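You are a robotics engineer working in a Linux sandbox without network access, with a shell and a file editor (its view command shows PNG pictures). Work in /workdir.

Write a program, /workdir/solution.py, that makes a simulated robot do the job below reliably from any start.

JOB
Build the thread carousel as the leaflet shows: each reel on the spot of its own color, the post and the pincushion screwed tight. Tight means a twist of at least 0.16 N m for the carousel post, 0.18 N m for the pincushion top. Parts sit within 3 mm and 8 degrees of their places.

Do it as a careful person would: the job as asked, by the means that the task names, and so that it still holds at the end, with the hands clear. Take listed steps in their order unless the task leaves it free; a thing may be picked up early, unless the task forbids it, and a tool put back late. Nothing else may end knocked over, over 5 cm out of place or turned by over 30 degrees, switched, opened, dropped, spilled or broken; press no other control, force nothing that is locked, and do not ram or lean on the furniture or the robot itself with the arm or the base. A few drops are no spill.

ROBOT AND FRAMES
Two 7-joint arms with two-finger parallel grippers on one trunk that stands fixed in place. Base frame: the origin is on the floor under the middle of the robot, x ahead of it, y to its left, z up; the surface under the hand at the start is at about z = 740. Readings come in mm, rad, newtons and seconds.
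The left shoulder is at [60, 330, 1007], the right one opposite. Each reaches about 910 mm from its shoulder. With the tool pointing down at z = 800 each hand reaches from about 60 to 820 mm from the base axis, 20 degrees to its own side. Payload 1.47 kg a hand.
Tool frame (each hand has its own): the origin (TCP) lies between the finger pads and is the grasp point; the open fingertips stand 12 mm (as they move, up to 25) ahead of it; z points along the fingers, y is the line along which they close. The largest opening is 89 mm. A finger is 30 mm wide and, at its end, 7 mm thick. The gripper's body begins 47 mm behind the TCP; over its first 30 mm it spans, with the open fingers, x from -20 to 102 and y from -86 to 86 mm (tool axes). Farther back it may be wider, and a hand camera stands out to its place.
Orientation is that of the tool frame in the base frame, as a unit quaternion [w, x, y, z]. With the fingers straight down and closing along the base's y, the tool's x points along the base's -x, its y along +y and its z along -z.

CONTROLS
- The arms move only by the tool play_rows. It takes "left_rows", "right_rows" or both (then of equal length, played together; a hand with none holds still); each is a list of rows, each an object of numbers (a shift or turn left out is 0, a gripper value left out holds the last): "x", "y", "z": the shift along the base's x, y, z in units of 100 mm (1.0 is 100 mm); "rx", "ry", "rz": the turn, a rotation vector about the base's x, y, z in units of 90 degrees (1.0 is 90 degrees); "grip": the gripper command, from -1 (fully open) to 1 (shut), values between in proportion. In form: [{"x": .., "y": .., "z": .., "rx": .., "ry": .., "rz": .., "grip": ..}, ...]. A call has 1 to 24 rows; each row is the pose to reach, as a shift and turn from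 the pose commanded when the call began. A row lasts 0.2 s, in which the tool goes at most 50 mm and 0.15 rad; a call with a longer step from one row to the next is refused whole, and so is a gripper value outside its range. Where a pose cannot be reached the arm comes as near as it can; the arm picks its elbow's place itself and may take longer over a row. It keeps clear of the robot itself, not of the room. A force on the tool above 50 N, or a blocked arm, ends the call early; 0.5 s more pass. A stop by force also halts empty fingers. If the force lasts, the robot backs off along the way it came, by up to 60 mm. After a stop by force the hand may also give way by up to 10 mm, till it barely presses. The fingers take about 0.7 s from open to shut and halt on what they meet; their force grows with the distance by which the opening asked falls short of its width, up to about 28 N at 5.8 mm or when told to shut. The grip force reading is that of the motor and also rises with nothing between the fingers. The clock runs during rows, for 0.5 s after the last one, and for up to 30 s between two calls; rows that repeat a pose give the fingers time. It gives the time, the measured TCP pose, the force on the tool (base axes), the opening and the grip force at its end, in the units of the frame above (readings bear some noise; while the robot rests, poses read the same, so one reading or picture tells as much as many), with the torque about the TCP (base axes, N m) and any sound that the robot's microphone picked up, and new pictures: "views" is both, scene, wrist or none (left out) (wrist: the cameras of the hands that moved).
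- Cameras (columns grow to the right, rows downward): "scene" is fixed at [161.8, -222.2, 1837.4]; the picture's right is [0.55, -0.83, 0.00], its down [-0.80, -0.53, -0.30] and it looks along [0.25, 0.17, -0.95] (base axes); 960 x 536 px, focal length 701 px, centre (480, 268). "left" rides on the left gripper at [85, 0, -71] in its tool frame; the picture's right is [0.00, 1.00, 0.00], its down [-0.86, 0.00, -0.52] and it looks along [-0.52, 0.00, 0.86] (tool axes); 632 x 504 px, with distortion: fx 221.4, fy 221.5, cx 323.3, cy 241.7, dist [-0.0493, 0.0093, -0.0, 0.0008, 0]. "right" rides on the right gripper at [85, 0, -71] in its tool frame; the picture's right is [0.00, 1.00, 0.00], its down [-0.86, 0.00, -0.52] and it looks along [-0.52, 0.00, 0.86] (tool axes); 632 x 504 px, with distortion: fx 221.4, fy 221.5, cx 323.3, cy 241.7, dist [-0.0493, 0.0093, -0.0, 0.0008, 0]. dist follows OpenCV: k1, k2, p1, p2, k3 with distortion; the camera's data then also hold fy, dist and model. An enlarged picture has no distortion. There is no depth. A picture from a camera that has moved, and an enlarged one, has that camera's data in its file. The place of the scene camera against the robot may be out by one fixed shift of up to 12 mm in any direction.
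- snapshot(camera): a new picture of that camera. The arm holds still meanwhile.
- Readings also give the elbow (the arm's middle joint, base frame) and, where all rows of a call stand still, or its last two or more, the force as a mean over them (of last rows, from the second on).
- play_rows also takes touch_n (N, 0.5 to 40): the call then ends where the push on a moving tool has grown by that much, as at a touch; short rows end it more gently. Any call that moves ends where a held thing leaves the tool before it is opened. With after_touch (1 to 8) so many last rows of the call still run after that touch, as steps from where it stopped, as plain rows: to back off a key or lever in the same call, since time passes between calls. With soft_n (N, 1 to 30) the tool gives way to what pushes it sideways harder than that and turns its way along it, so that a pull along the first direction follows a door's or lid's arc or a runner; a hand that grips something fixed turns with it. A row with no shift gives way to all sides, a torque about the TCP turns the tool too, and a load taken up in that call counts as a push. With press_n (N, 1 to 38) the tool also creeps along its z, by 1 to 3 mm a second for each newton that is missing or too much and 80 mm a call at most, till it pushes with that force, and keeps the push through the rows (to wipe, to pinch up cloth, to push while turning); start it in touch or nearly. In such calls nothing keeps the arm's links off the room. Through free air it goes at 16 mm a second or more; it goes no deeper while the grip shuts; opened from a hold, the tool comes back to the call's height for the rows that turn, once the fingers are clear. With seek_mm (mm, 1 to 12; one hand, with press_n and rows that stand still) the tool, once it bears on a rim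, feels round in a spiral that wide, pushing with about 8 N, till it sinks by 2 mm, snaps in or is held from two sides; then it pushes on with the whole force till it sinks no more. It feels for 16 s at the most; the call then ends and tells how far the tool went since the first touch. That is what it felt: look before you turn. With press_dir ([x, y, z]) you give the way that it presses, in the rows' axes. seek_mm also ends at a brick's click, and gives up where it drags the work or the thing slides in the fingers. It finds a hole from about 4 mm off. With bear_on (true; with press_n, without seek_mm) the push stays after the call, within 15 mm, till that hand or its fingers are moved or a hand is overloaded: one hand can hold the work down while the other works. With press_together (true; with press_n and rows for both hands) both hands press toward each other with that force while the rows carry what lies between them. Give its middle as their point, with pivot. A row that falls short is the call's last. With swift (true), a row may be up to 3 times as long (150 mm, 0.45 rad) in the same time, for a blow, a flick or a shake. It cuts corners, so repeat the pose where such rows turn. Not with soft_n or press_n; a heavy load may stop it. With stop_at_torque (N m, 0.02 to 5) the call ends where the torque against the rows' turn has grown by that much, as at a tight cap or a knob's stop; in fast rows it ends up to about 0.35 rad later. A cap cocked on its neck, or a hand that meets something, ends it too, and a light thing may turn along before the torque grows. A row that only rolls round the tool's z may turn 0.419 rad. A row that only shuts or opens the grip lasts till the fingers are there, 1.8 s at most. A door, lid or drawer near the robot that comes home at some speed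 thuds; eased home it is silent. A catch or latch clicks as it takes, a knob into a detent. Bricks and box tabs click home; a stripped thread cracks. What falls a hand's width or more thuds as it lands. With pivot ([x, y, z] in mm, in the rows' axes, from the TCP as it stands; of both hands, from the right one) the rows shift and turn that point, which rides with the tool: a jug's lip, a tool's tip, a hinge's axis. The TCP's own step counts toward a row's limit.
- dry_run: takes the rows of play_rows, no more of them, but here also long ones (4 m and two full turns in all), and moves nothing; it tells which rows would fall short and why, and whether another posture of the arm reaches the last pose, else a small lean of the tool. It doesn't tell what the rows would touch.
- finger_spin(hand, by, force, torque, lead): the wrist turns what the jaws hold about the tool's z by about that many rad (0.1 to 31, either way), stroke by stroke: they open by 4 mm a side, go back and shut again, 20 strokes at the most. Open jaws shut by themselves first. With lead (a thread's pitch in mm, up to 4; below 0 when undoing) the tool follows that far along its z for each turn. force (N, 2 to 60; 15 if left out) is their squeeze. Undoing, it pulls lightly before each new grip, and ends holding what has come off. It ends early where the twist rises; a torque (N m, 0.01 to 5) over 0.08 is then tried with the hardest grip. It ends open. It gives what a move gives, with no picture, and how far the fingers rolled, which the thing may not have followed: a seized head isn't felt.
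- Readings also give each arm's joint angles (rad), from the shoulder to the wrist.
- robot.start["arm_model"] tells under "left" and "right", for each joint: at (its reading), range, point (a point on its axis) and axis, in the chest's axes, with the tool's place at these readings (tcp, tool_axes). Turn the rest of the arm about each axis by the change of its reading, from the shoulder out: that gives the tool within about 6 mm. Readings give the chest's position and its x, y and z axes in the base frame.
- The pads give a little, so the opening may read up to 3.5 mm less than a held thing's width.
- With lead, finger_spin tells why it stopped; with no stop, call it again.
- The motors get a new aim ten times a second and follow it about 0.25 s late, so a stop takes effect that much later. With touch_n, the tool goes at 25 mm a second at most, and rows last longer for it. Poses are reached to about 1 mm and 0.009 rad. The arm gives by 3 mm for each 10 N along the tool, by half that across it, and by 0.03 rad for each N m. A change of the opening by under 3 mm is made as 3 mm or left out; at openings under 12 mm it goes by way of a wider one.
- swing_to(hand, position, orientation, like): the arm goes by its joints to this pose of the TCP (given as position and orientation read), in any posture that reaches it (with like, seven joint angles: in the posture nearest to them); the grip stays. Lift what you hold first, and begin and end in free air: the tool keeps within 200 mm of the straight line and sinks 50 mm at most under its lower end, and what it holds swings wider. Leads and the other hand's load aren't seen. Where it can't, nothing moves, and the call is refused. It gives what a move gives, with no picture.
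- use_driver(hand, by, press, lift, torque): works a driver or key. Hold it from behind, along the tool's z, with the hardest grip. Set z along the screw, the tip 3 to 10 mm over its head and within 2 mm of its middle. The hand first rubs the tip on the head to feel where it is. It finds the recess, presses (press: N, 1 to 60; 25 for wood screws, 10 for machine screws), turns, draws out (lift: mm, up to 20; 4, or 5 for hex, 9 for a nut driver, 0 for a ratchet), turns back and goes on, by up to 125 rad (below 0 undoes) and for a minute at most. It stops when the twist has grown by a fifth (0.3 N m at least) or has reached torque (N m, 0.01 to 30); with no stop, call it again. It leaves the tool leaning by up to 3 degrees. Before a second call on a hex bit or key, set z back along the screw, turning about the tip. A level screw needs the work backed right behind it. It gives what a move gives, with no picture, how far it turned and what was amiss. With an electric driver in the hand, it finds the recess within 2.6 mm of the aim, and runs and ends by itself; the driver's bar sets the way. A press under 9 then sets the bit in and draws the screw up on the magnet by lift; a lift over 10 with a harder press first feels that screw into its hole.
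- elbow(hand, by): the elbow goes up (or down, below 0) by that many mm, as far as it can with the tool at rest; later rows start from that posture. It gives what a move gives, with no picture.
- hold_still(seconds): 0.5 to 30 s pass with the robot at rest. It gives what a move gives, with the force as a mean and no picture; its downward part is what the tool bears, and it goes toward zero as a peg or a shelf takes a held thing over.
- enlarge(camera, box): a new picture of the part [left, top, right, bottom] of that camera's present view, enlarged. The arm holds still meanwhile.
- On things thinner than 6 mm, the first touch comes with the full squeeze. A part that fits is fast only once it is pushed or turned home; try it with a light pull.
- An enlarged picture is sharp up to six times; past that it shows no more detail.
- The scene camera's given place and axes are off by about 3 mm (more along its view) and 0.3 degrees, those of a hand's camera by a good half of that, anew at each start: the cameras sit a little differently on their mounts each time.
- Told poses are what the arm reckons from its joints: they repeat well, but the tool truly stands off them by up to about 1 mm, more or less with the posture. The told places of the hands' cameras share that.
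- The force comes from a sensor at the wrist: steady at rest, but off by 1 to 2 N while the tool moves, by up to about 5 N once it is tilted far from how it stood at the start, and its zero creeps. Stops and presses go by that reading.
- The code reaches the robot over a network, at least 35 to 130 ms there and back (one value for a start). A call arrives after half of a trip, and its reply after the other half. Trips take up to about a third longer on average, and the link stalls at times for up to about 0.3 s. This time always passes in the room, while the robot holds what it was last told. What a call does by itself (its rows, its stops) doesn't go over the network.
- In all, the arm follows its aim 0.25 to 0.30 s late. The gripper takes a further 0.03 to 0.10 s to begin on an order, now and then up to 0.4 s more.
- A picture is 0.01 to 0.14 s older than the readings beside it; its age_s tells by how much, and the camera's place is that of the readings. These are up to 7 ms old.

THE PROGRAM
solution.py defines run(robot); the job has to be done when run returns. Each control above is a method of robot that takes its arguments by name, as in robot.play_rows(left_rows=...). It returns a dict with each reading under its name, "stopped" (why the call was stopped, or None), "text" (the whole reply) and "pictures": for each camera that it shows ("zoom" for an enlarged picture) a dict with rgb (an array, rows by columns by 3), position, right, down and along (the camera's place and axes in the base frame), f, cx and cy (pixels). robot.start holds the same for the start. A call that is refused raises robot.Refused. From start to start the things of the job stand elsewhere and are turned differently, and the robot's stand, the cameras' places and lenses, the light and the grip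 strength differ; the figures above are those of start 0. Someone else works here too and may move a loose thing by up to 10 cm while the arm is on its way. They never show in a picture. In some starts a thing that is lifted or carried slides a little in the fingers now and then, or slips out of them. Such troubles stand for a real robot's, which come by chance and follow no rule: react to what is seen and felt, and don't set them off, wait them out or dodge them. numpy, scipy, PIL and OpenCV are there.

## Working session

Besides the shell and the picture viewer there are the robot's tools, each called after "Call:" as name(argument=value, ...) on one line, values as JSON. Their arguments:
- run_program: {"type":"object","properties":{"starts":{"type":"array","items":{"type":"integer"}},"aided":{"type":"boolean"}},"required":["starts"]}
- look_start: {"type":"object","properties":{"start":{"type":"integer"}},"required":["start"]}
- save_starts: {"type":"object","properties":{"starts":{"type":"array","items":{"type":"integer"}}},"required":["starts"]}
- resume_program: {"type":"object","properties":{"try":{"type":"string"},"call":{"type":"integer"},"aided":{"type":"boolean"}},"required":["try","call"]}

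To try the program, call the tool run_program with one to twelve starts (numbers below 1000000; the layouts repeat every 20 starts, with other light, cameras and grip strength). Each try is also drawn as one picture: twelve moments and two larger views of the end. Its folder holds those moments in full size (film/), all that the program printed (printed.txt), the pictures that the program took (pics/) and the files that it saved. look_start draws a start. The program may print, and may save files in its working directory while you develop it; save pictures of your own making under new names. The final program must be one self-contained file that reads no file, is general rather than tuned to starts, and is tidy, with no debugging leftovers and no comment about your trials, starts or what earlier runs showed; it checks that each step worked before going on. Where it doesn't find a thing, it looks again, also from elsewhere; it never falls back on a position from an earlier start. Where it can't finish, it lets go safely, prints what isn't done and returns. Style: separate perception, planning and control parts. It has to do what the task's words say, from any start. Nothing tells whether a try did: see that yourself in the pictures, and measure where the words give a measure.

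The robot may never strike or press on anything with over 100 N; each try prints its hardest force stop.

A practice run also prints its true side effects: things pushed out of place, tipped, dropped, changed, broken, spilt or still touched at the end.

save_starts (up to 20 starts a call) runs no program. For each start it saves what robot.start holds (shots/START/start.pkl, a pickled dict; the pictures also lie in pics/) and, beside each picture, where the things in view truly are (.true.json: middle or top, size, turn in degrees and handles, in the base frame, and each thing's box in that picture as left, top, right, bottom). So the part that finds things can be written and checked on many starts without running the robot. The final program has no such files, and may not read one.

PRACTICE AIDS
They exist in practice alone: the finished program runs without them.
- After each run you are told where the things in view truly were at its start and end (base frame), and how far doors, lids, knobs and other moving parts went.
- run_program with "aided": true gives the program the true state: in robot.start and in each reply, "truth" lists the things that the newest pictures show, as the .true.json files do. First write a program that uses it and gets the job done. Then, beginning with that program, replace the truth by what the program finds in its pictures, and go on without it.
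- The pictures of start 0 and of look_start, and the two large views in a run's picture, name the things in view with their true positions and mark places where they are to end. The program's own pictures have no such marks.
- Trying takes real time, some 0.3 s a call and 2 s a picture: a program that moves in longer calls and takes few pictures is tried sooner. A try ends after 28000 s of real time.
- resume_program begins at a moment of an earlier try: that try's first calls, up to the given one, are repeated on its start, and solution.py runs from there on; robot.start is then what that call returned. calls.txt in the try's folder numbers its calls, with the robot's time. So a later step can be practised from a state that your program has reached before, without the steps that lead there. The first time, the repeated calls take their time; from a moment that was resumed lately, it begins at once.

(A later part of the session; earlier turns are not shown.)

```bash
cd /workdir && ls && ls dev && wc -l src/* 2>/dev/null; cat dev/build.sh
```

```text
__pycache__
dev
pics
runs
shots
solution.py
src
start0
tmp
build.sh
ed.py
geo.py
hooks.py
lib.py
m_base.py
m_col.py
m_parts.py
measure.py
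mont.py
p1.py
p2.py
p3.py
p4.py
p5.py
p6.py
p7.py
p8.py
probe_lib.py
resume.sh
t_col.py
t_det.py
t_kin.py
t_leaf.py
t_rib.py
t_tmp.py
   13 src/00_head.py
   80 src/10_geometry.py
  104 src/15_shapes.py
  199 src/20_parts.py
  253 src/30_vision.py
  169 src/40_finding.py
  111 src/45_bench.py
   81 src/50_stance.py
  138 src/55_plan.py
  109 src/60_arm.py
  332 src/70_skills.py
   88 src/80_job.py
 1677 total
#!/bin/bash
# build.sh [extra files...] : dev build with hooks;  build.sh final : clean build
cd /workdir
if [ "$1" = final ]; then cat src/*.py > solution.py; else cat src/*.py "$@" dev/hooks.py > solution.py; fi
python -m py_compile solution.py && wc -l solution.py
```

```bash
cd /workdir && cat src/00_head.py src/10_geometry.py src/15_shapes.py src/20_parts.py
```

```text
import math
from copy import copy
from dataclasses import dataclass
from functools import cached_property, partial
from itertools import combinations

import cv2
import numpy as np
from scipy.optimize import least_squares, linear_sum_assignment
from scipy.spatial import cKDTree
from scipy.spatial.transform import Rotation


# =============================================================================
# Geometry. Poses are 4 x 4 matrices; lengths are in mm, angles in rad.
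# =============================================================================

X, Y, Z = np.eye(3)
DEG = math.pi / 180


def unit(v):
    return v / np.maximum(np.linalg.norm(v, axis=-1, keepdims=True), 1e-12)


def wrap(angle):
    return (angle + math.pi) % math.tau - math.pi


def heading(angle):
    return np.array([math.cos(angle), math.sin(angle), 0.0])


def azimuth(v):
    return math.atan2(v[1], v[0])


def rotation(vector):
    return cv2.Rodrigues(np.asarray(vector, float))[0]


def rotation_vector(matrix):
    return Rotation.from_matrix(matrix).as_rotvec()


def turn_between(a, b):
    """The smallest rotation vector that takes the direction a to the direction b."""
    axis = np.cross(a, b)
    return unit(axis) * math.atan2(np.linalg.norm(axis), np.dot(a, b))


def make_pose(position=(0, 0, 0), axes=np.eye(3)):
    pose = np.eye(4)
    pose[:3, :3], pose[:3, 3] = axes, position
    return pose


def upright(position, yaw=0.0):
    return make_pose(position, rotation(yaw * Z))


def inverse(pose):
    return make_pose(-pose[:3, :3].T @ pose[:3, 3], pose[:3, :3].T)


def transform(pose, points):
    return np.asarray(points, float) @ pose[:3, :3].T + pose[:3, 3]


def shifted(pose, shift):
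    return make_pose(pose[:3, 3] + shift, pose[:3, :3])


def turned(pose, vector, centre):
    """The pose after a turn by a rotation vector about a point."""
    turn = rotation(vector)
    return make_pose(centre + turn @ (pose[:3, 3] - centre), turn @ pose[:3, :3])


def lean(pose):
    """The angle between a pose's z axis and the vertical."""
    return math.acos(np.clip(pose[2, 2], -1, 1))


def flat_distance(a, b):
    return math.hypot(a[0] - b[0], a[1] - b[1])




def difference(start, goal):
    """The shift and the rotation vector that lead from one pose to another."""
    return goal[:3, 3] - start[:3, 3], rotation_vector(goal[:3, :3] @ start[:3, :3].T)
class Lathe:
    """A body of revolution about a line parallel to z.

    Its profile runs from the bottom to the top. A row is (radius, height, material of the face
    that leads on to the next row). Rows listed in `smooth` show no crease, only an outline.
    """

    def __init__(self, profile, smooth=(), at=(0.0, 0.0)):
        self.r, self.z = np.array([row[:2] for row in profile], float).T
        self.materials = [row[2] for row in profile[:-1]]
        self.at = np.array([at[0], at[1], 0.0])
        self.smooth = smooth
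        steps = np.column_stack([np.diff(self.r), np.diff(self.z)])
        self.lengths = np.linalg.norm(steps, axis=1)
        self.normals = unit(steps[:, ::-1] * [1, -1])
        self.levels = np.linspace(self.z.min(), self.z.max(), 400)
        self.radii = np.zeros_like(self.levels)
        for i in np.flatnonzero(steps[:, 1] > 0):
            between = np.interp(self.levels, self.z[i:i + 2], self.r[i:i + 2], left=0, right=0)
            self.radii = np.maximum(self.radii, between)

    @staticmethod
    def _around(radius, spacing):
        count = max(6, int(math.tau * radius / spacing))
        angles = (np.arange(count) + 0.37) * math.tau / count
        return np.column_stack([np.cos(angles), np.sin(angles), np.zeros(count)])

    def _along(self, face, spacing):
        count = max(1, round(self.lengths[face] / spacing))
        share = (np.arange(count) + 0.5) / count
        return (np.interp(share, (0, 1), values[face:face + 2]) for values in (self.r, self.z))

    def _normal(self, face, outward):
        radial, axial = self.normals[np.clip(face, 0, len(self.normals) - 1)]
        return radial * outward + axial * Z

    def faces(self, spacing):
        """Yields (material, points, normals, area of each point) for rings that cover the surface."""
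        for face, material in enumerate(self.materials):
            radii, heights = self._along(face, spacing)
            for radius, height in zip(radii, heights):
                outward = self._around(radius, spacing)
                area = math.tau * radius * self.lengths[face] / (len(radii) * len(outward))
                yield material, self.at + radius * outward + height * Z, self._normal(face, outward), area

    def edges(self, eye, spacing):
        """Yields (points, tangents) along the creases and outlines that face the eye."""
        for i in np.flatnonzero(self.r > 0):
            outward = self._around(self.r[i], spacing)
            ring = self.at + self.r[i] * outward + self.z[i] * Z
            below, above = ((self._normal(face, outward) * (eye - ring)).sum(1) > 0 for face in (i - 1, i))
            seen = below != above if i in self.smooth else below | above
            yield ring[seen], np.cross(Z, outward[seen])
        offset = eye - self.at
        for face in np.flatnonzero((self.normals[:, 0] > 0.05) & (self.lengths > 0.8 * spacing)):
            radial, axial = self.normals[face]
            cosine = (self.r[face] - axial / radial * (offset[2] - self.z[face])) / (math.hypot(*offset[:2]) + 1e-6)
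            if abs(cosine) < 1:
                radii, heights = self._along(face, spacing)
                for side in (-1, 1):
                    outward = heading(azimuth(offset) + side * math.acos(cosine))
                    line = self.at + np.outer(radii, outward) + np.outer(heights, Z)
                    yield line, np.tile(radial * Z - axial * outward, (len(line), 1))

    def hides(self, points, eye, slack=0.25):
        """Which of the points lie behind this body, as seen from the eye."""
        hidden = np.zeros(len(points), bool)
        if self.levels[-1] - self.levels[0] <= 2 * slack:
            return hidden
        rays, start = unit(eye - points), points - self.at
        flat = np.maximum((rays[:, :2] ** 2).sum(1), 1e-9)
        nearest = -(start[:, :2] * rays[:, :2]).sum(1) / flat
        miss = ((start[:, :2] + nearest[:, None] * rays[:, :2]) ** 2).sum(1)
        half = np.sqrt(np.maximum(self.r.max() ** 2 - miss, 0) / flat)
        rise = np.where(np.abs(rays[:, 2]) < 1e-6, 1e-6, rays[:, 2])
        low, high = np.sort([(self.levels[0] + slack - start[:, 2]) / rise,
                             (self.levels[-1] - slack - start[:, 2]) / rise], axis=0)
        enter = np.maximum(np.maximum(nearest - half, low), 0)
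        leave = np.minimum(nearest + half, high)
        crossing = np.flatnonzero(leave > enter)
        if len(crossing):
            depth = np.linspace(enter[crossing], leave[crossing], 24).T
            path = start[crossing, None] + depth[..., None] * rays[crossing, None]
            radius = np.minimum(np.interp(path[..., 2] - slack, self.levels, self.radii),
                                np.interp(path[..., 2] + slack, self.levels, self.radii))
            hidden[crossing] = (np.hypot(path[..., 0], path[..., 1]) < radius - slack).any(1)
        return hidden


def box_distances(points, boxes):
    """Distance of each point from each axis-aligned box, given as (low corner, high corner)."""
    outside = np.maximum(boxes[:, 0] - points[:, None], points[:, None] - boxes[:, 1])
    return np.linalg.norm(np.maximum(outside, 0), axis=2) + np.minimum(outside.max(2), 0)


def boxes_hide(points, eye, boxes):
    """Which of the points lie behind any of the boxes, as seen from the eye."""
    rays = points - eye
    rays = np.where(np.abs(rays) < 1e-9, 1e-9, rays)[:, None]
    low, high = (boxes[:, 0] - eye) / rays, (boxes[:, 1] - eye) / rays
    enter, leave = np.minimum(low, high).max(2), np.maximum(low, high).min(2)
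    return ((enter < leave) & (enter < 1) & (leave > 0)).any(1)


# =============================================================================
# The kit, the leaflet's plan, and the hand
# =============================================================================

class Kind:
    """A sort of part. Its origin is the middle of its foot, its z axis points up when it is mounted.

    marks    patches by which it is first noticed: (materials, radius, height)
    grip     (width between the pads, height of the fingertips) when it is taken from above
    waist    (width, height) at which it is taken when it lies on its side
    leans    angles of its axis from the vertical at which it can rest, other than upright
    repeats  how often its looks repeat in one turn about its axis; 0 if it is round
    soft     whether it gives in the grip
    """

    def __init__(self, name, solids, marks, grip=None, waist=None, leans=(), repeats=0, soft=False):
        self.name, self.solids, self.marks = name, solids, marks
        self.grip, self.waist, self.repeats, self.soft = grip, waist, repeats, soft
        self.leans = [angle * DEG for angle in leans]
        self.radius = solids[0].r.max()
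        self.height = max(solid.z.max() for solid in solids)
        self.size = math.hypot(self.radius, self.height / 2)
        self.middle = self.height / 2 * Z
        rings = [ring for solid in solids for ring in solid.faces(self.size / 6) if ring[0]]
        counts = [len(ring[1]) for ring in rings]
        self.skin_materials = np.repeat([ring[0] for ring in rings], counts)
        self.skin_points = np.vstack([ring[1] for ring in rings])
        self.skin_normals = np.vstack([ring[2] for ring in rings])
        self.skin_areas = np.repeat([ring[3] for ring in rings], counts)
        self.hull = np.vstack([ring[1] for solid in solids for ring in solid.faces(6)])

    def hides(self, points, eye):
        return np.any([solid.hides(points, eye) for solid in self.solids], axis=0)

    def resting(self, place, tip=0.0, yaw=0.0):
        """The pose with the middle over the place, resting at its height, the axis tipped toward the yaw."""
        axes = rotation(yaw * Z) @ rotation(tip * Y)
        lowest = min((solid.z * math.cos(tip) - (solid.r + np.linalg.norm(solid.at)) * math.sin(tip)).min()
                     for solid in self.solids)
        return make_pose(place - (axes @ self.middle) * [1, 1, 0] - lowest * Z, axes)


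def spool(bore, rim, core, flange, height, material, winding):
    return Lathe([(0, 0, "bore"), (bore, 0, material), (rim, 0, material), (rim, flange, material),
                  (core, flange, winding), (core, height - flange, material), (rim, height - flange, material),
                  (rim, height, material), (bore, height, "bore"), (0, height)],
                 smooth=(3, 4, 5, 6) if winding == material else (3, 5))


def peg(radius, foot, shoulder, tip, top, material, at=(0, 0)):
    return Lathe([(radius, foot, material), (radius, shoulder, material), (tip, top, material), (0, top)], (1,), at)


TABLE_LEVEL = 740.0
COLOURS = ("teal", "blue", "purple", "pink", "red", "orange", "yellow", "green")
BASE_TOP, STUD_TOP, BASE_PEG_TOP, SPOT_RADIUS = 24.0, 38.0, 60.0, 21.4
TIER_TOP, TIER_PEG_TOP, POST_SHOULDER = 7.0, 21.0, 85.0
SPOTS = [74.0 * heading(k * math.tau / 8) + BASE_TOP * Z for k in range(8)]
TIER_PEGS = [45.0 * heading(k * math.tau / 6) + TIER_TOP * Z for k in range(6)]

BASE = Kind("base",
            [Lathe([(0, 0, None), (100.5, 0, "wood"), (102.5, 2, "wood"), (102.5, 22, "wood"),
                    (100.7, BASE_TOP, "wood"), (51, BASE_TOP, "wood"), (0, BASE_TOP)], smooth=(1, 2, 3, 4, 5)),
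             peg(3.75, BASE_TOP, 37, 3, STUD_TOP, None)]
            + [peg(3, BASE_TOP, 57, 1.5, BASE_PEG_TOP, None, spot) for spot in SPOTS]
            + [Lathe([(SPOT_RADIUS, BASE_TOP, None), (0, BASE_TOP)], at=spot) for spot in SPOTS],
            marks=[(("wood",) + COLOURS, 95, BASE_TOP)], repeats=8)
POST = Kind("post",
            [Lathe([(0, 0, "bore"), (4.5, 0, "wood"), (18.2, 0, "wood"), (18.9, 0.8, "wood"), (18.9, 15.5, "wood"),
                    (18.1, 16.2, "wood"), (14.7, 16.2, "wood"), (14.7, 21, "wood"), (10.9, 27.7, "wood"),
                    (13.3, 49.6, "wood"), (11, 73.2, "wood"), (14.9, 78, "wood"), (14.9, POST_SHOULDER, "wood"),
                    (4, POST_SHOULDER, None), (4, 147, "steel"), (4, 157.2, "steel"), (3, 159, "steel"), (0, 159)],
                   smooth=(2, 5, 6, 7, 8, 9, 10, 15))],
            marks=[(("wood",), 16, 25)], grip=(8, 118), waist=(26.6, 50), leans=(93.4,))
REEL = Kind("reel", [spool(3.55, 16, 15, 4, 46, "beech", "thread")],
            marks=[(("beech",), 14, 46), (COLOURS, 12, 25)], grip=(32, 22), waist=(32, 33), leans=(90,))
TIER = Kind("upper tier",
            [Lathe([(0, 0, "bore"), (4.5, 0, "wood"), (60, 0, "wood"), (60, 6.2, "wood"), (59.2, TIER_TOP, "wood"),
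                    (15, TIER_TOP, "wood"), (15, 21.3, "wood"), (14.3, 22, "wood"), (4.9, 22, "bore"), (0, 22)],
                   smooth=(4, 7))]
            + [peg(2.4, TIER_TOP, 18.5, 1.1, TIER_PEG_TOP, None, place) for place in TIER_PEGS],
            marks=[(("wood",), 55, TIER_TOP)], grip=(30, 9.5), repeats=6)
BLACK_BOBBIN, WHITE_BOBBIN = (Kind(f"{shade} bobbin", [spool(2.95, 10.5, 9.5, 1, 12, shade, shade)],
                                   marks=[((shade,), 9, 12), (("bore",), 3, 12)], grip=(21, 2), waist=(21, 6), leans=(90,))
                              for shade in ("black", "white"))
THIMBLE = Kind("thimble",
               [Lathe([(0, 0, None), (9.7, 0, "brass"), (9.7, 2, "brass"), (9, 3.3, "brass"), (8, 19, "brass"),
                       (5, 22, "brass"), (0, 22)], smooth=(2, 3, 5))],
               marks=[(("brass",), 7, 14)], grip=(18, 5), waist=(18, 11), leans=(95.5,))
RIBBON = Kind("ribbon roll", [spool(4.5, 25.7, 24.7, 2, 20, "white", "ribbon")],
              marks=[(("bore",), 4.5, 20), (("ribbon",), 10, 20)], grip=(52, 9), waist=(52, 10),
              leans=(90,), soft=True)
TAPE = Kind("tape measure",
            [Lathe([(0, 0, "bore"), (4.55, 0, "yellow"), (23.3, 0, "yellow"), (24, 0.8, "yellow"), (24, 19.2, "yellow"),
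                    (23.3, 20, "yellow"), (4.9, 20, "bore"), (0, 20)], smooth=(2, 4))],
            marks=[(("yellow",), 21, 20)], grip=(48, 5), waist=(48, 10), leans=(90,))
PINCUSHION = Kind("pincushion",
                  [Lathe([(0, 0, "wood"), (15.6, 0, "wood"), (15.6, 16, "red"), (25.1, 23.1, "red"), (26.8, 33.9, "red"),
                          (21, 45.3, "red"), (10.3, 49, None), (0, 49)], smooth=(2, 3, 4, 5, 6))],
                  marks=[(("red",), 22, 36)], grip=(53.6, 22), waist=(53.6, 32), leans=(68,), soft=True)
KIT = {BASE: 1, TIER: 1, POST: 1, PINCUSHION: 1, TAPE: 1, RIBBON: 1, REEL: 8, THIMBLE: 2, BLACK_BOBBIN: 2,
       WHITE_BOBBIN: 2}


class Thing:
    """One part and where it is: in the room, or on the part that carries it."""

    def __init__(self, kind, pose, colour=None, carrier=None):
        self.kind, self.local, self.colour, self.carrier = kind, pose, colour, carrier

    def __str__(self):
        return f"{self.colour} {self.kind.name}" if self.colour else self.kind.name

    @property
    def pose(self):
        return self.carrier.pose @ self.local if self.carrier else self.local

    @pose.setter
    def pose(self, pose):
        self.local = inverse(self.carrier.pose) @ pose if self.carrier else pose

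    @property
    def middle(self):
        return transform(self.pose, self.kind.middle)

    @property
    def top(self):
        return self.hull()[:, 2].max()

    @property
    def standing(self):
        return lean(self.pose) < 25 * DEG

    def hull(self):
        return transform(self.pose, self.kind.hull)

    def covers(self, points):
        """Which of the points lie in or close to the cylinder that holds it."""
        local = transform(inverse(self.pose), points) - self.kind.middle
        return ((np.hypot(local[..., 0], local[..., 1]) < self.kind.radius + 5)
                & (np.abs(local[..., 2]) < self.kind.height / 2 + (25 if self.standing else 5)))

    def hides(self, points, eye):
        into = inverse(self.pose)
        return self.kind.hides(transform(into, points), transform(into, eye))


@dataclass
class Step:
    """A step of the leaflet: the part, where it sits on its carrier, and how far the peg or rod reaches above that."""
    kind: Kind
    carrier: Kind
    place: np.ndarray
    depth: float
    colour: str = None
    twist: float = 0.0
    part: Thing = None

    def __str__(self):
        return f"{self.colour} {self.kind.name}" if self.colour else self.kind.name


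def leaflet_steps(spot_colours):
    """The steps in the leaflet's order. The tier's pegs are counted anticlockwise from the teal spot's side."""
    teal = rotation(azimuth(SPOTS[spot_colours.index("teal")]) * Z)
    on_tier = ((BLACK_BOBBIN, 2), (BLACK_BOBBIN, 5), (WHITE_BOBBIN, 1), (WHITE_BOBBIN, 4), (THIMBLE, 0), (THIMBLE, 3))
    stack = POST_SHOULDER + np.cumsum([0, TIER.height, RIBBON.height, TAPE.height])
    tier, ribbon, tape, top = (Step(kind, POST, upright(height * Z), POST.height - height)
                               for kind, height in zip((TIER, RIBBON, TAPE, PINCUSHION), stack))
    top.twist = 0.18
    return ([Step(POST, BASE, make_pose(BASE_TOP * Z, teal), STUD_TOP - BASE_TOP, twist=0.16)]
            + [Step(REEL, BASE, upright(SPOTS[spot_colours.index(colour)]), BASE_PEG_TOP - BASE_TOP, colour)
               for colour in ("blue", "teal", "green", "yellow", "orange", "red", "pink", "purple")]
            + [tier] + [Step(kind, TIER, upright(TIER_PEGS[peg]), TIER_PEG_TOP - TIER_TOP) for kind, peg in on_tier]
            + [ribbon, tape, top])


FULL_GAP = 88.8
TOOL_DOWN = np.diag([-1.0, 1.0, -1.0])
HAND_BODY = [((-27, -53, -100), (27, 53, -46)), ((-38, -50, -185), (38, 50, -100)),
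             ((-61, -18, -122), (-30, 18, -80)), ((-55, -55, -300), (55, 55, -185))]
HAND_CAMERA = [((74, -24, -103), (113, 24, -60)), ((35, -10, -130), (85, 10, -86))]


def fingertip(gap):
    """How far the fingertips stand ahead of the TCP: they swing on 55 mm links."""
    return math.sqrt(55 ** 2 - (gap / 2 - 8.9) ** 2) - 30


def hand_boxes(gap, camera=True):
    """The hand as boxes in the tool frame."""
    tip, boxes = fingertip(gap), []
    for half_width, inner, outer, front, back in ((15, 0, 7, 0, 45), (9, 7, 14, 11, 45), (15, 0, 23, 38, 62),
                                                  (7, 0, 36, 52, 72), (7, 0, 50, 66, 100)):
        boxes += [((-half_width, gap / 2 + inner, tip - back), (half_width, gap / 2 + outer, tip - front)),
                  ((-half_width, -gap / 2 - outer, tip - back), (half_width, -gap / 2 - inner, tip - front))]
    return np.array(boxes + HAND_BODY + (HAND_CAMERA if camera else []), float)
```

```bash
cd /workdir && cat src/30_vision.py src/40_finding.py
```

```text
# =============================================================================
# Perception: pictures, and the fitting of known shapes to them
# =============================================================================

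# Colours relative to the table's: (red less green, green less blue, each over the sum of the three;
# their spreads; least and greatest brightness).
MATERIALS = {
    "table": (0.0, 0.0, 0.015, 0.015, 0.65, 1.5),
    "wood": (0.15, 0.04, 0.035, 0.025, 0.3, 0.8),
    "beech": (0.06, 0.09, 0.02, 0.025, 0.6, 1.3),
    "brass": (0.02, 0.06, 0.018, 0.022, 0.45, 1.1),
    "steel": (0.0, -0.005, 0.03, 0.03, 0.15, 1.5),
    "black": (0.0, -0.01, 0.025, 0.025, 0.0, 0.42),
    "white": (-0.007, -0.012, 0.015, 0.015, 1.05, 3.0),
    "ribbon": (0.11, -0.04, 0.035, 0.025, 0.4, 0.9),
    "bore": (0.05, 0.05, 0.3, 0.3, 0.0, 0.6),
    "teal": (-0.13, -0.01, 0.04, 0.03, 0.25, 0.75),
    "blue": (-0.05, -0.15, 0.03, 0.04, 0.25, 0.8),
    "purple": (0.07, -0.14, 0.03, 0.04, 0.25, 0.75),
    "pink": (0.14, -0.05, 0.035, 0.025, 0.5, 1.2),
    "red": (0.29, 0.01, 0.06, 0.025, 0.22, 0.7),
    "orange": (0.20, 0.11, 0.04, 0.03, 0.35, 0.9),
    "yellow": (0.07, 0.21, 0.025, 0.05, 0.35, 1.0),
    "green": (-0.10, 0.11, 0.035, 0.035, 0.2, 0.7),
}


def colour_features(colours):
    total = colours.sum(-1)
    return ((colours[..., 0] - colours[..., 1]) / (total + 0.05),
            (colours[..., 1] - colours[..., 2]) / (total + 0.05), total / 3)


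def colour_misfit(features, material):
    """Squared distance, in spreads, of colours from a material."""
    if material == "thread":
        return np.min([colour_misfit(features, colour) for colour in COLOURS], axis=0)
    redness, yellowness, brightness = features
    red, yellow, red_spread, yellow_spread, least, greatest = MATERIALS[material]
    beyond = np.maximum(np.maximum(least - brightness, brightness - greatest), 0)
    return ((redness - red) / red_spread) ** 2 + ((yellowness - yellow) / yellow_spread) ** 2 + (beyond / 0.08) ** 2


def sample(image, pixels):
    """Bilinear samples of an image at an array of (column, row) pairs."""
    grid = np.atleast_2d(pixels).astype(np.float32)
    grid = grid[None] if grid.ndim == 2 else grid
    found = cv2.remap(image, grid[..., 0], grid[..., 1], cv2.INTER_LINEAR, borderMode=cv2.BORDER_REPLICATE)
    return found.reshape(pixels.shape[:-1] + image.shape[2:])


class Camera:
    """What has been learnt of a hand's camera: how it truly sits, and how it renders the table's colour."""

    def __init__(self):
        self.correction = np.eye(4)
        self.table_colour = np.full(3, 150.0)


class View:
    """An enlarged picture from a hand's camera, which is free of distortion."""

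    def __init__(self, picture, camera, tool, gap):
        self.camera, self.tool, self.gap = camera, tool, gap
        self.told = camera_pose(picture)
        self.rgb = np.asarray(picture["rgb"], np.uint8)
        self.focal = picture["f"]
        self.centre = np.array([picture["cx"], picture["cy"]]) - 0.5
        self.aspect, self._directions = np.ones(2), {}

    @property
    def pose(self):
        return self.told @ self.camera.correction

    @property
    def eye(self):
        return self.pose[:3, 3]

    @cached_property
    def image(self):
        """The colours relative to the table's, freed of broad light and shade."""
        image = cv2.GaussianBlur(self.rgb.astype(np.float32), (0, 0), 1.0) / self.camera.table_colour.astype(np.float32)
        features = colour_features(image[4::8, 4::8])
        bare = (colour_misfit(features, "table") < 4).astype(np.float32)
        spread = 40 * self.focal / (self.eye[2] - TABLE_LEVEL) / 8
        light, share = (cv2.GaussianBlur(layer, (0, 0), spread, borderType=cv2.BORDER_CONSTANT)
                        for layer in (bare * features[2], bare))
        return image / cv2.resize((light + 0.03) / (share + 0.03), image.shape[1::-1])[..., None]

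    def project(self, points):
        local = transform(inverse(self.pose), points)
        return local[..., :2] / np.maximum(local[..., 2:], 1e-3) * self.focal * self.aspect + self.centre

    def squeezed(self, factor):
        """The same view, for fitting a part that the fingers have squeezed to that share of its width."""
        view = copy(self)
        view.aspect = np.array([factor, 1.0])
        return view

    def rays(self, pixels):
        flat = (pixels - self.centre) / self.focal
        return unit(np.column_stack([flat, np.ones(len(flat))])) @ self.pose[:3, :3].T

    def scale(self, point):
        """Pixels to the mm at a point."""
        return self.focal / max(transform(inverse(self.pose), point)[2], 1.0)

    def frames(self, points):
        pixels = self.project(points)
        return ((pixels > 4) & (pixels < np.array(self.rgb.shape[1::-1]) - 5)).all(-1)

    def shows(self, points, others=()):
        """Which of the points lie in the picture, hidden neither by the hand nor by the other things."""
        into = inverse(self.tool)
        boxes = hand_boxes(self.gap, camera=False)
        boxes[:, 0, ::2] -= 1
        boxes[:, 1, ::2] += 1
        shown = self.frames(points) & ~boxes_hide(transform(into, points), transform(into, self.eye), boxes)
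        for other in others:
            shown &= ~other.hides(points, self.eye)
        return shown

    def edge_directions(self, blur):
        """For each pixel the doubled angle of its gradient, as a vector whose length is 1 on a clear edge."""
        blur = 2 ** (round(2 * math.log2(max(blur, 1.0))) / 2)
        if blur not in self._directions:
            soft = cv2.GaussianBlur(np.log(self.image + 0.2), (0, 0), blur)
            down, across = np.gradient(soft, axis=(0, 1))
            xx, yy, xy = (across * across).sum(2), (down * down).sum(2), (across * down).sum(2)
            self._directions[blur] = np.dstack([xx - yy, 2 * xy]) / (xx + yy + (0.05 / blur) ** 2)[..., None]
        return self._directions[blur]

    def nearest_edges(self, pixels, normals, reach):
        """How far along each normal the likeliest edge lies, in pixels, and its contrast."""
        steps = np.arange(-reach - 1, reach + 1.01, 0.5)
        colours = sample(self.image, pixels[:, None] + steps[:, None] * normals[:, None])
        slope = np.linalg.norm(colours[:, 2:] - colours[:, :-2], axis=2)
        before, here, after = slope[:, :-2], slope[:, 1:-1], slope[:, 2:]
        merit = np.where((here > before) & (here >= after), here * np.exp(-0.5 * (steps[2:-2] / (0.6 * reach)) ** 2), 0)
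        best = np.arange(len(pixels)), merit.argmax(1)
        bend = np.minimum(before[best] - 2 * here[best] + after[best], -1e-9)
        offsets = steps[2:-2][best[1]] + np.clip(0.25 * (before[best] - after[best]) / bend, -0.25, 0.25)
        return offsets, np.where(merit[best] > 0, here[best] / (colours[:, 2:-2][best].mean(1) + 0.2), 0)


def camera_pose(picture):
    left, _, right = np.linalg.svd(np.column_stack([picture["right"], picture["down"], picture["along"]]))
    return make_pose(picture["position"], left @ right)


def outline(view, kind, pose, others, spacing):
    """The points of a part's edges that a view shows, with their pixels and their normals in the picture."""
    eye = transform(inverse(pose), view.eye)
    pieces = [piece for solid in kind.solids for piece in solid.edges(eye, spacing)]
    points, tangents = (np.vstack(column) for column in zip(*pieces))
    shown = ~kind.hides(points, eye)
    points, tangents = transform(pose, points[shown]), tangents[shown] @ pose[:3, :3].T
    shown = view.shows(points, others)
    points, tangents = points[shown], tangents[shown]
    pixels = view.project(points)
    along = unit(view.project(points + 0.01 * tangents) - pixels)
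    return points, pixels, along[:, ::-1] * [1, -1]


def skin(view, kind, pose, others=()):
    """The points of a part's surface that a view shows, with their materials and their areas in the picture."""
    eye = transform(inverse(pose), view.eye)
    facing = (kind.skin_normals * unit(eye - kind.skin_points)).sum(1)
    points = transform(pose, kind.skin_points)
    shown = (facing > 0.15) & ~kind.hides(kind.skin_points, eye) & view.shows(points, others)
    return points[shown], kind.skin_materials[shown], (facing * kind.skin_areas)[shown]


def colour_match(view, points, materials, areas):
    """The share of a surface that has its proper colours. The points may come for several poses at once."""
    if not len(materials):
        return np.zeros(points.shape[:-2])
    colours = sample(view.image, view.project(points))
    match = np.zeros(points.shape[:-1])
    for material in set(materials):
        chosen = materials == material
        match[..., chosen] = 1 / (1 + (colour_misfit(colour_features(colours[..., chosen, :]), material) / 4) ** 2)
    return match @ areas / areas.sum()


def search(view, kind, poses, shifts, step, others=()):
    """The pose and shift, of those given, at which edges and colours agree best; and how well they do."""
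    best, best_merit = poses[0], -math.inf
    for pose in poses:
        points, _, normals = outline(view, kind, pose, others, max(kind.size / 9, 2 * step))
        if len(points) < 12:
            continue
        field_ = view.edge_directions(0.6 * step * view.scale(transform(pose, kind.middle)))
        doubled = np.column_stack([normals[:, 0] ** 2 - normals[:, 1] ** 2, 2 * normals[:, 0] * normals[:, 1]])
        merits = (sample(field_, view.project(points + shifts[:, None])) * doubled).sum(2).mean(1)
        leaders = np.argsort(-merits)[:40]
        points, materials, areas = skin(view, kind, pose, others)
        merits = merits[leaders] + 0.5 * colour_match(view, points + shifts[leaders, None], materials, areas)
        if merits.max() > best_merit:
            best, best_merit = shifted(pose, shifts[leaders[merits.argmax()]]), merits.max()
    return best, best_merit


def grid(reach, step, first=X, second=Y):
    ticks = np.arange(-round(reach / step), round(reach / step) + 1) * step
    return (ticks[:, None, None] * first + ticks[:, None] * second).reshape(-1, 3)


@dataclass
class Fit:
    """A part's pose as fitted to a view; the shares of its edges and of its colours that were found."""
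    pose: np.ndarray
    edges: float = 0.0
    colours: float = 0.0

    @property
    def quality(self):
        return self.edges * math.sqrt(self.colours)


def refine(view, kind, pose, spreads, slack, others=(), axes=np.eye(3)):
    """Moves a pose, which may be off by `slack`, onto the edges in a view.

    `spreads` tell how far it may shift along the given axes and turn about them.
    """
    scale = view.scale(transform(pose, kind.middle))
    spacing = max(kind.size / 22, 4 / scale)
    stiffness, moved = np.diag(1 / np.square(spreads)), np.zeros(6)
    for reach in np.geomspace(max(slack * scale, 3.0), 2.5, 5):
        points, pixels, normals = outline(view, kind, pose, others, spacing)
        if len(points) < 12:
            return Fit(pose)
        offsets, contrast = view.nearest_edges(pixels, normals, reach)
        middle = transform(pose, kind.middle)
        pulls = np.column_stack([((view.project(points + 0.01 * axis) - pixels) * normals).sum(1) * 100
                                 for axis in axes.T])
        jacobian = np.hstack([pulls, np.cross((points - middle) @ axes, pulls)])
        trust, change = 0.3 * np.clip(contrast / 0.08 - 0.15, 0, 1), np.zeros(6)
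        for _ in range(6):
            weights = trust / (1 + ((offsets - jacobian @ change) / (0.35 * reach)) ** 2) ** 2
            change = np.linalg.solve(jacobian.T @ (jacobian * weights[:, None]) + stiffness,
                                     jacobian.T @ (weights * offsets) - stiffness @ moved)
        moved += change
        pose = shifted(turned(pose, axes @ change[3:], middle), axes @ change[:3])
    _, pixels, normals = outline(view, kind, pose, others, spacing)
    if len(pixels) < 12:
        return Fit(pose)
    tolerance = max(0.9, 0.25 * scale)
    offsets, contrast = view.nearest_edges(pixels, normals, 3 * tolerance)
    found = (np.abs(offsets) < tolerance) * np.clip(contrast / 0.03 - 0.5, 0, 1)
    return Fit(pose, found.mean(), float(colour_match(view, *skin(view, kind, pose, others))))




# =============================================================================
# Perception: finding the leaflet and the parts
# =============================================================================

CELL = 15.0
TABLE_CELLS = np.array([(x, y, 0) for x in np.arange(165, 850, CELL) for y in np.arange(-720, 721, CELL)])
GOOD_FIT, SURE_FIT = 0.35, 0.6


def table_colour(views, level):
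    cells = TABLE_CELLS[(np.abs(TABLE_CELLS[:, :2] - (430, 0)) < (180, 620)).all(1)] + level * Z
    return np.median(np.vstack([sample(view.rgb, view.project(cells))[view.frames(cells)] for view in views]), axis=0)


def triangulate(first, second):
    """The places of the features that two views share."""
    (keys, looks), (other_keys, other_looks) = (
        cv2.SIFT_create(1500).detectAndCompute(cv2.cvtColor(view.rgb, cv2.COLOR_RGB2GRAY), None) for view in (first, second))
    if min(len(keys), len(other_keys)) < 10:
        return np.zeros((0, 3))
    matches = [best for best, next_best in cv2.BFMatcher().knnMatch(looks, other_looks, k=2)
               if best.distance < 0.8 * next_best.distance]
    rays = first.rays(np.reshape([keys[match.queryIdx].pt for match in matches], (-1, 2)))
    other_rays = second.rays(np.reshape([other_keys[match.trainIdx].pt for match in matches], (-1, 2)))
    normals, baseline = np.cross(rays, other_rays), second.eye - first.eye
    depths = (np.cross(baseline, other_rays) * normals).sum(1) / ((normals ** 2).sum(1) + 1e-12)
    return (first.eye + depths[:, None] * rays)[(np.abs(unit(normals) @ baseline) < 2) & (depths > 80) & (depths < 700)]


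class Leaflet:
    """The leaflet on its stand: a leaning sheet whose x axis runs along its foot and whose y axis runs up it."""

    WIDTH, HEIGHT, BLANK_BORDER = 425.0, 320.0, 15.0

    def __init__(self, points, level):
        centre = points.mean(0)
        normal = np.linalg.svd(points - centre, full_matrices=False)[2][2]
        normal *= np.sign(normal[2])
        across = unit(np.cross(Z, normal))
        up = np.cross(normal, across)
        left, right = np.percentile((points - centre) @ across, (1, 99))
        seen = (right - left) / 2 + self.BLANK_BORDER
        half = max(seen, self.WIDTH - seen)
        foot = centre + across * (left + right) / 2 + up * (level - centre[2]) / up[2]
        self.pose = make_pose(foot, np.column_stack([across, up, normal]))
        self.box = np.array([[(-seen, 0, -6), (seen, self.HEIGHT, -2)]])
        sheet = np.meshgrid(np.linspace(-half, half, 48), np.linspace(0, self.HEIGHT, 40), [0.0])
        self.points = transform(self.pose, np.stack(sheet, -1).reshape(-1, 3))

    @classmethod
    def find(cls, views, level):
        """The leaflet as the largest leaning plane of printed features, or None."""
        pairs = [pair for pair in combinations(views, 2)
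                 if 30 < np.linalg.norm(pair[0].eye - pair[1].eye) < 130 and pair[0].camera is pair[1].camera]
        points = np.vstack([triangulate(*pair) for pair in pairs] + [np.zeros((0, 3))])
        points = points[(points[:, 2] > level + 8) & (points[:, 2] < level + cls.HEIGHT)]
        best = points[:0]
        for trio in np.random.default_rng(0).choice(points, (400, 3)) if len(points) else ():
            normal = unit(np.cross(trio[1] - trio[0], trio[2] - trio[0]))
            near = points[np.abs((points - trio[0]) @ normal) < 7]
            if 0.25 < abs(normal[2]) < 0.75 and len(near) > len(best):
                best = near
        return cls(best, level) if len(best) >= 25 else None

    def hull(self):
        return self.points

    def covers(self, points):
        """Which of the points lie behind the sheet."""
        local = transform(inverse(self.pose), points)
        return (np.abs(local[..., 0]) < self.box[0, 1, 0]) & (local[..., 2] < 0)

    def hides(self, points, eye):
        into = inverse(self.pose)
        return boxes_hide(transform(into, points), transform(into, eye), self.box)


def likely_places(view, mark, level, others, count):
    """The places on the table above which a view shows the clearest patches of a mark."""
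    materials, radius, height = mark
    coarse = TABLE_CELLS[view.frames(TABLE_CELLS + (level + height) * Z)]
    if not len(coarse):
        return []
    step = radius / 3
    ticks = [np.arange(low - CELL, high + CELL, step) for low, high in zip(coarse.min(0)[:2], coarse.max(0)[:2])]
    cells = np.stack(np.meshgrid(*ticks, [level + height], indexing="ij"), -1)[:, :, 0]
    features = colour_features(sample(view.image, view.project(cells)))
    misfit = np.min([colour_misfit(features, material) for material in materials], axis=0)
    likeness = 1 / (1 + (misfit / 4) ** 2)
    if materials != ("bore",):
        likeness *= view.frames(cells)
    response = cv2.GaussianBlur(likeness, (0, 0), 1.5) - cv2.GaussianBlur(likeness, (0, 0), 4.0)
    peaks = (response == cv2.dilate(response, np.ones((5, 5)))) & (response > 0.1)
    patches = cells[peaks][np.argsort(-response[peaks])]
    free = view.shows(patches, others)
    for other in others:
        free &= ~other.covers(patches)
    return list(patches[free][:count] - height * Z)


def bare_around(view, thing, level, others):
    """The share of the ring around a thing in which a view shows the bare table."""
    ring = [thing.middle * [1, 1, 0] + level * Z + (thing.kind.size + 8) * heading(angle)
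            for angle in np.arange(0, math.tau, 0.15)]
    ring = np.array(ring)[view.shows(np.array(ring), others + [thing])]
    if not len(ring):
        return 0.0
    return (colour_misfit(colour_features(sample(view.image, view.project(ring))), "table") < 9).mean()


def fit_on_table(view, kind, place, others, tip=0.0, reach=12.0):
    """The best fit of a part that rests near a place on the table, upright or tipped over."""
    step = max(1.0, kind.size / 25)
    if tip:
        yaws, spreads = np.arange(0, math.tau, 2.5 * step / kind.size), (6, 6, 1.5, 0.01, 0.01, 0.2)
    else:
        yaws = np.arange(0, math.tau / kind.repeats, 1.5 * step / kind.size) if kind.repeats else [0.0]
        spreads = (6, 6, 1.5, 0.003, 0.003, 0.1)
    pose, _ = search(view, kind, [kind.resting(place, tip, yaw) for yaw in yaws], grid(reach, step), step, others)
    return refine(view, kind, pose, spreads, 2 * step, others)


def find_parts(views, kind, count, level, others, tips):
    """Up to so many parts of a kind on the table, the surest first. The others are what is already known."""
    found = []
    for view in views:
        sure = [thing for quality, thing in found if quality > SURE_FIT]
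        for place in sum((likely_places(view, mark, level, others + sure, count + 1) for mark in kind.marks), []):
            for tip in tips:
                fit = fit_on_table(view, kind, place, others, tip, 0.15 * kind.height + 10 if tip else 0.2 * kind.radius + 8)
                thing = Thing(kind, fit.pose)
                in_view, bare = view.shows(thing.hull(), others).mean(), bare_around(view, thing, level, others)
                found.append((fit.quality * math.sqrt(in_view) * min(bare / 0.6, 1), thing))
    parts = []
    for quality, thing in sorted(found, key=lambda entry: -entry[0]):
        thing.quality = quality
        if quality > GOOD_FIT and not any(other.covers(thing.middle) for other in parts + others):
            parts.append(thing)
    return parts[:count]


def median_colour(samples):
    return colour_features(np.median(np.vstack(samples), axis=0))


def name_colours(colours, names):
    """Gives each of the colours a name of its own."""
    misfits = np.array([[colour_misfit(colour, name) for name in names] for colour in colours])
    return [names[column] for column in linear_sum_assignment(np.sqrt(misfits))[1]]


def thread_colour(views, reel, others):
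    """The colour of a reel's thread, or None if the views show too little of it."""
    samples = []
    for view in views:
        points, materials, areas = skin(view, REEL, reel.pose, others)
        if areas[materials == "thread"].sum() > 120:
            samples.append(sample(view.image, view.project(points[materials == "thread"])))
    return median_colour(samples) if samples else None


def spot_colours(views, base):
    colours = []
    for spot in SPOTS:
        ring = transform(base.pose, [spot + 13 * heading(angle) for angle in np.arange(0, math.tau, 0.3)])
        colours.append(median_colour([sample(view.image, view.project(ring))[view.shows(ring)] for view in views]))
    return name_colours(colours, COLOURS)
```

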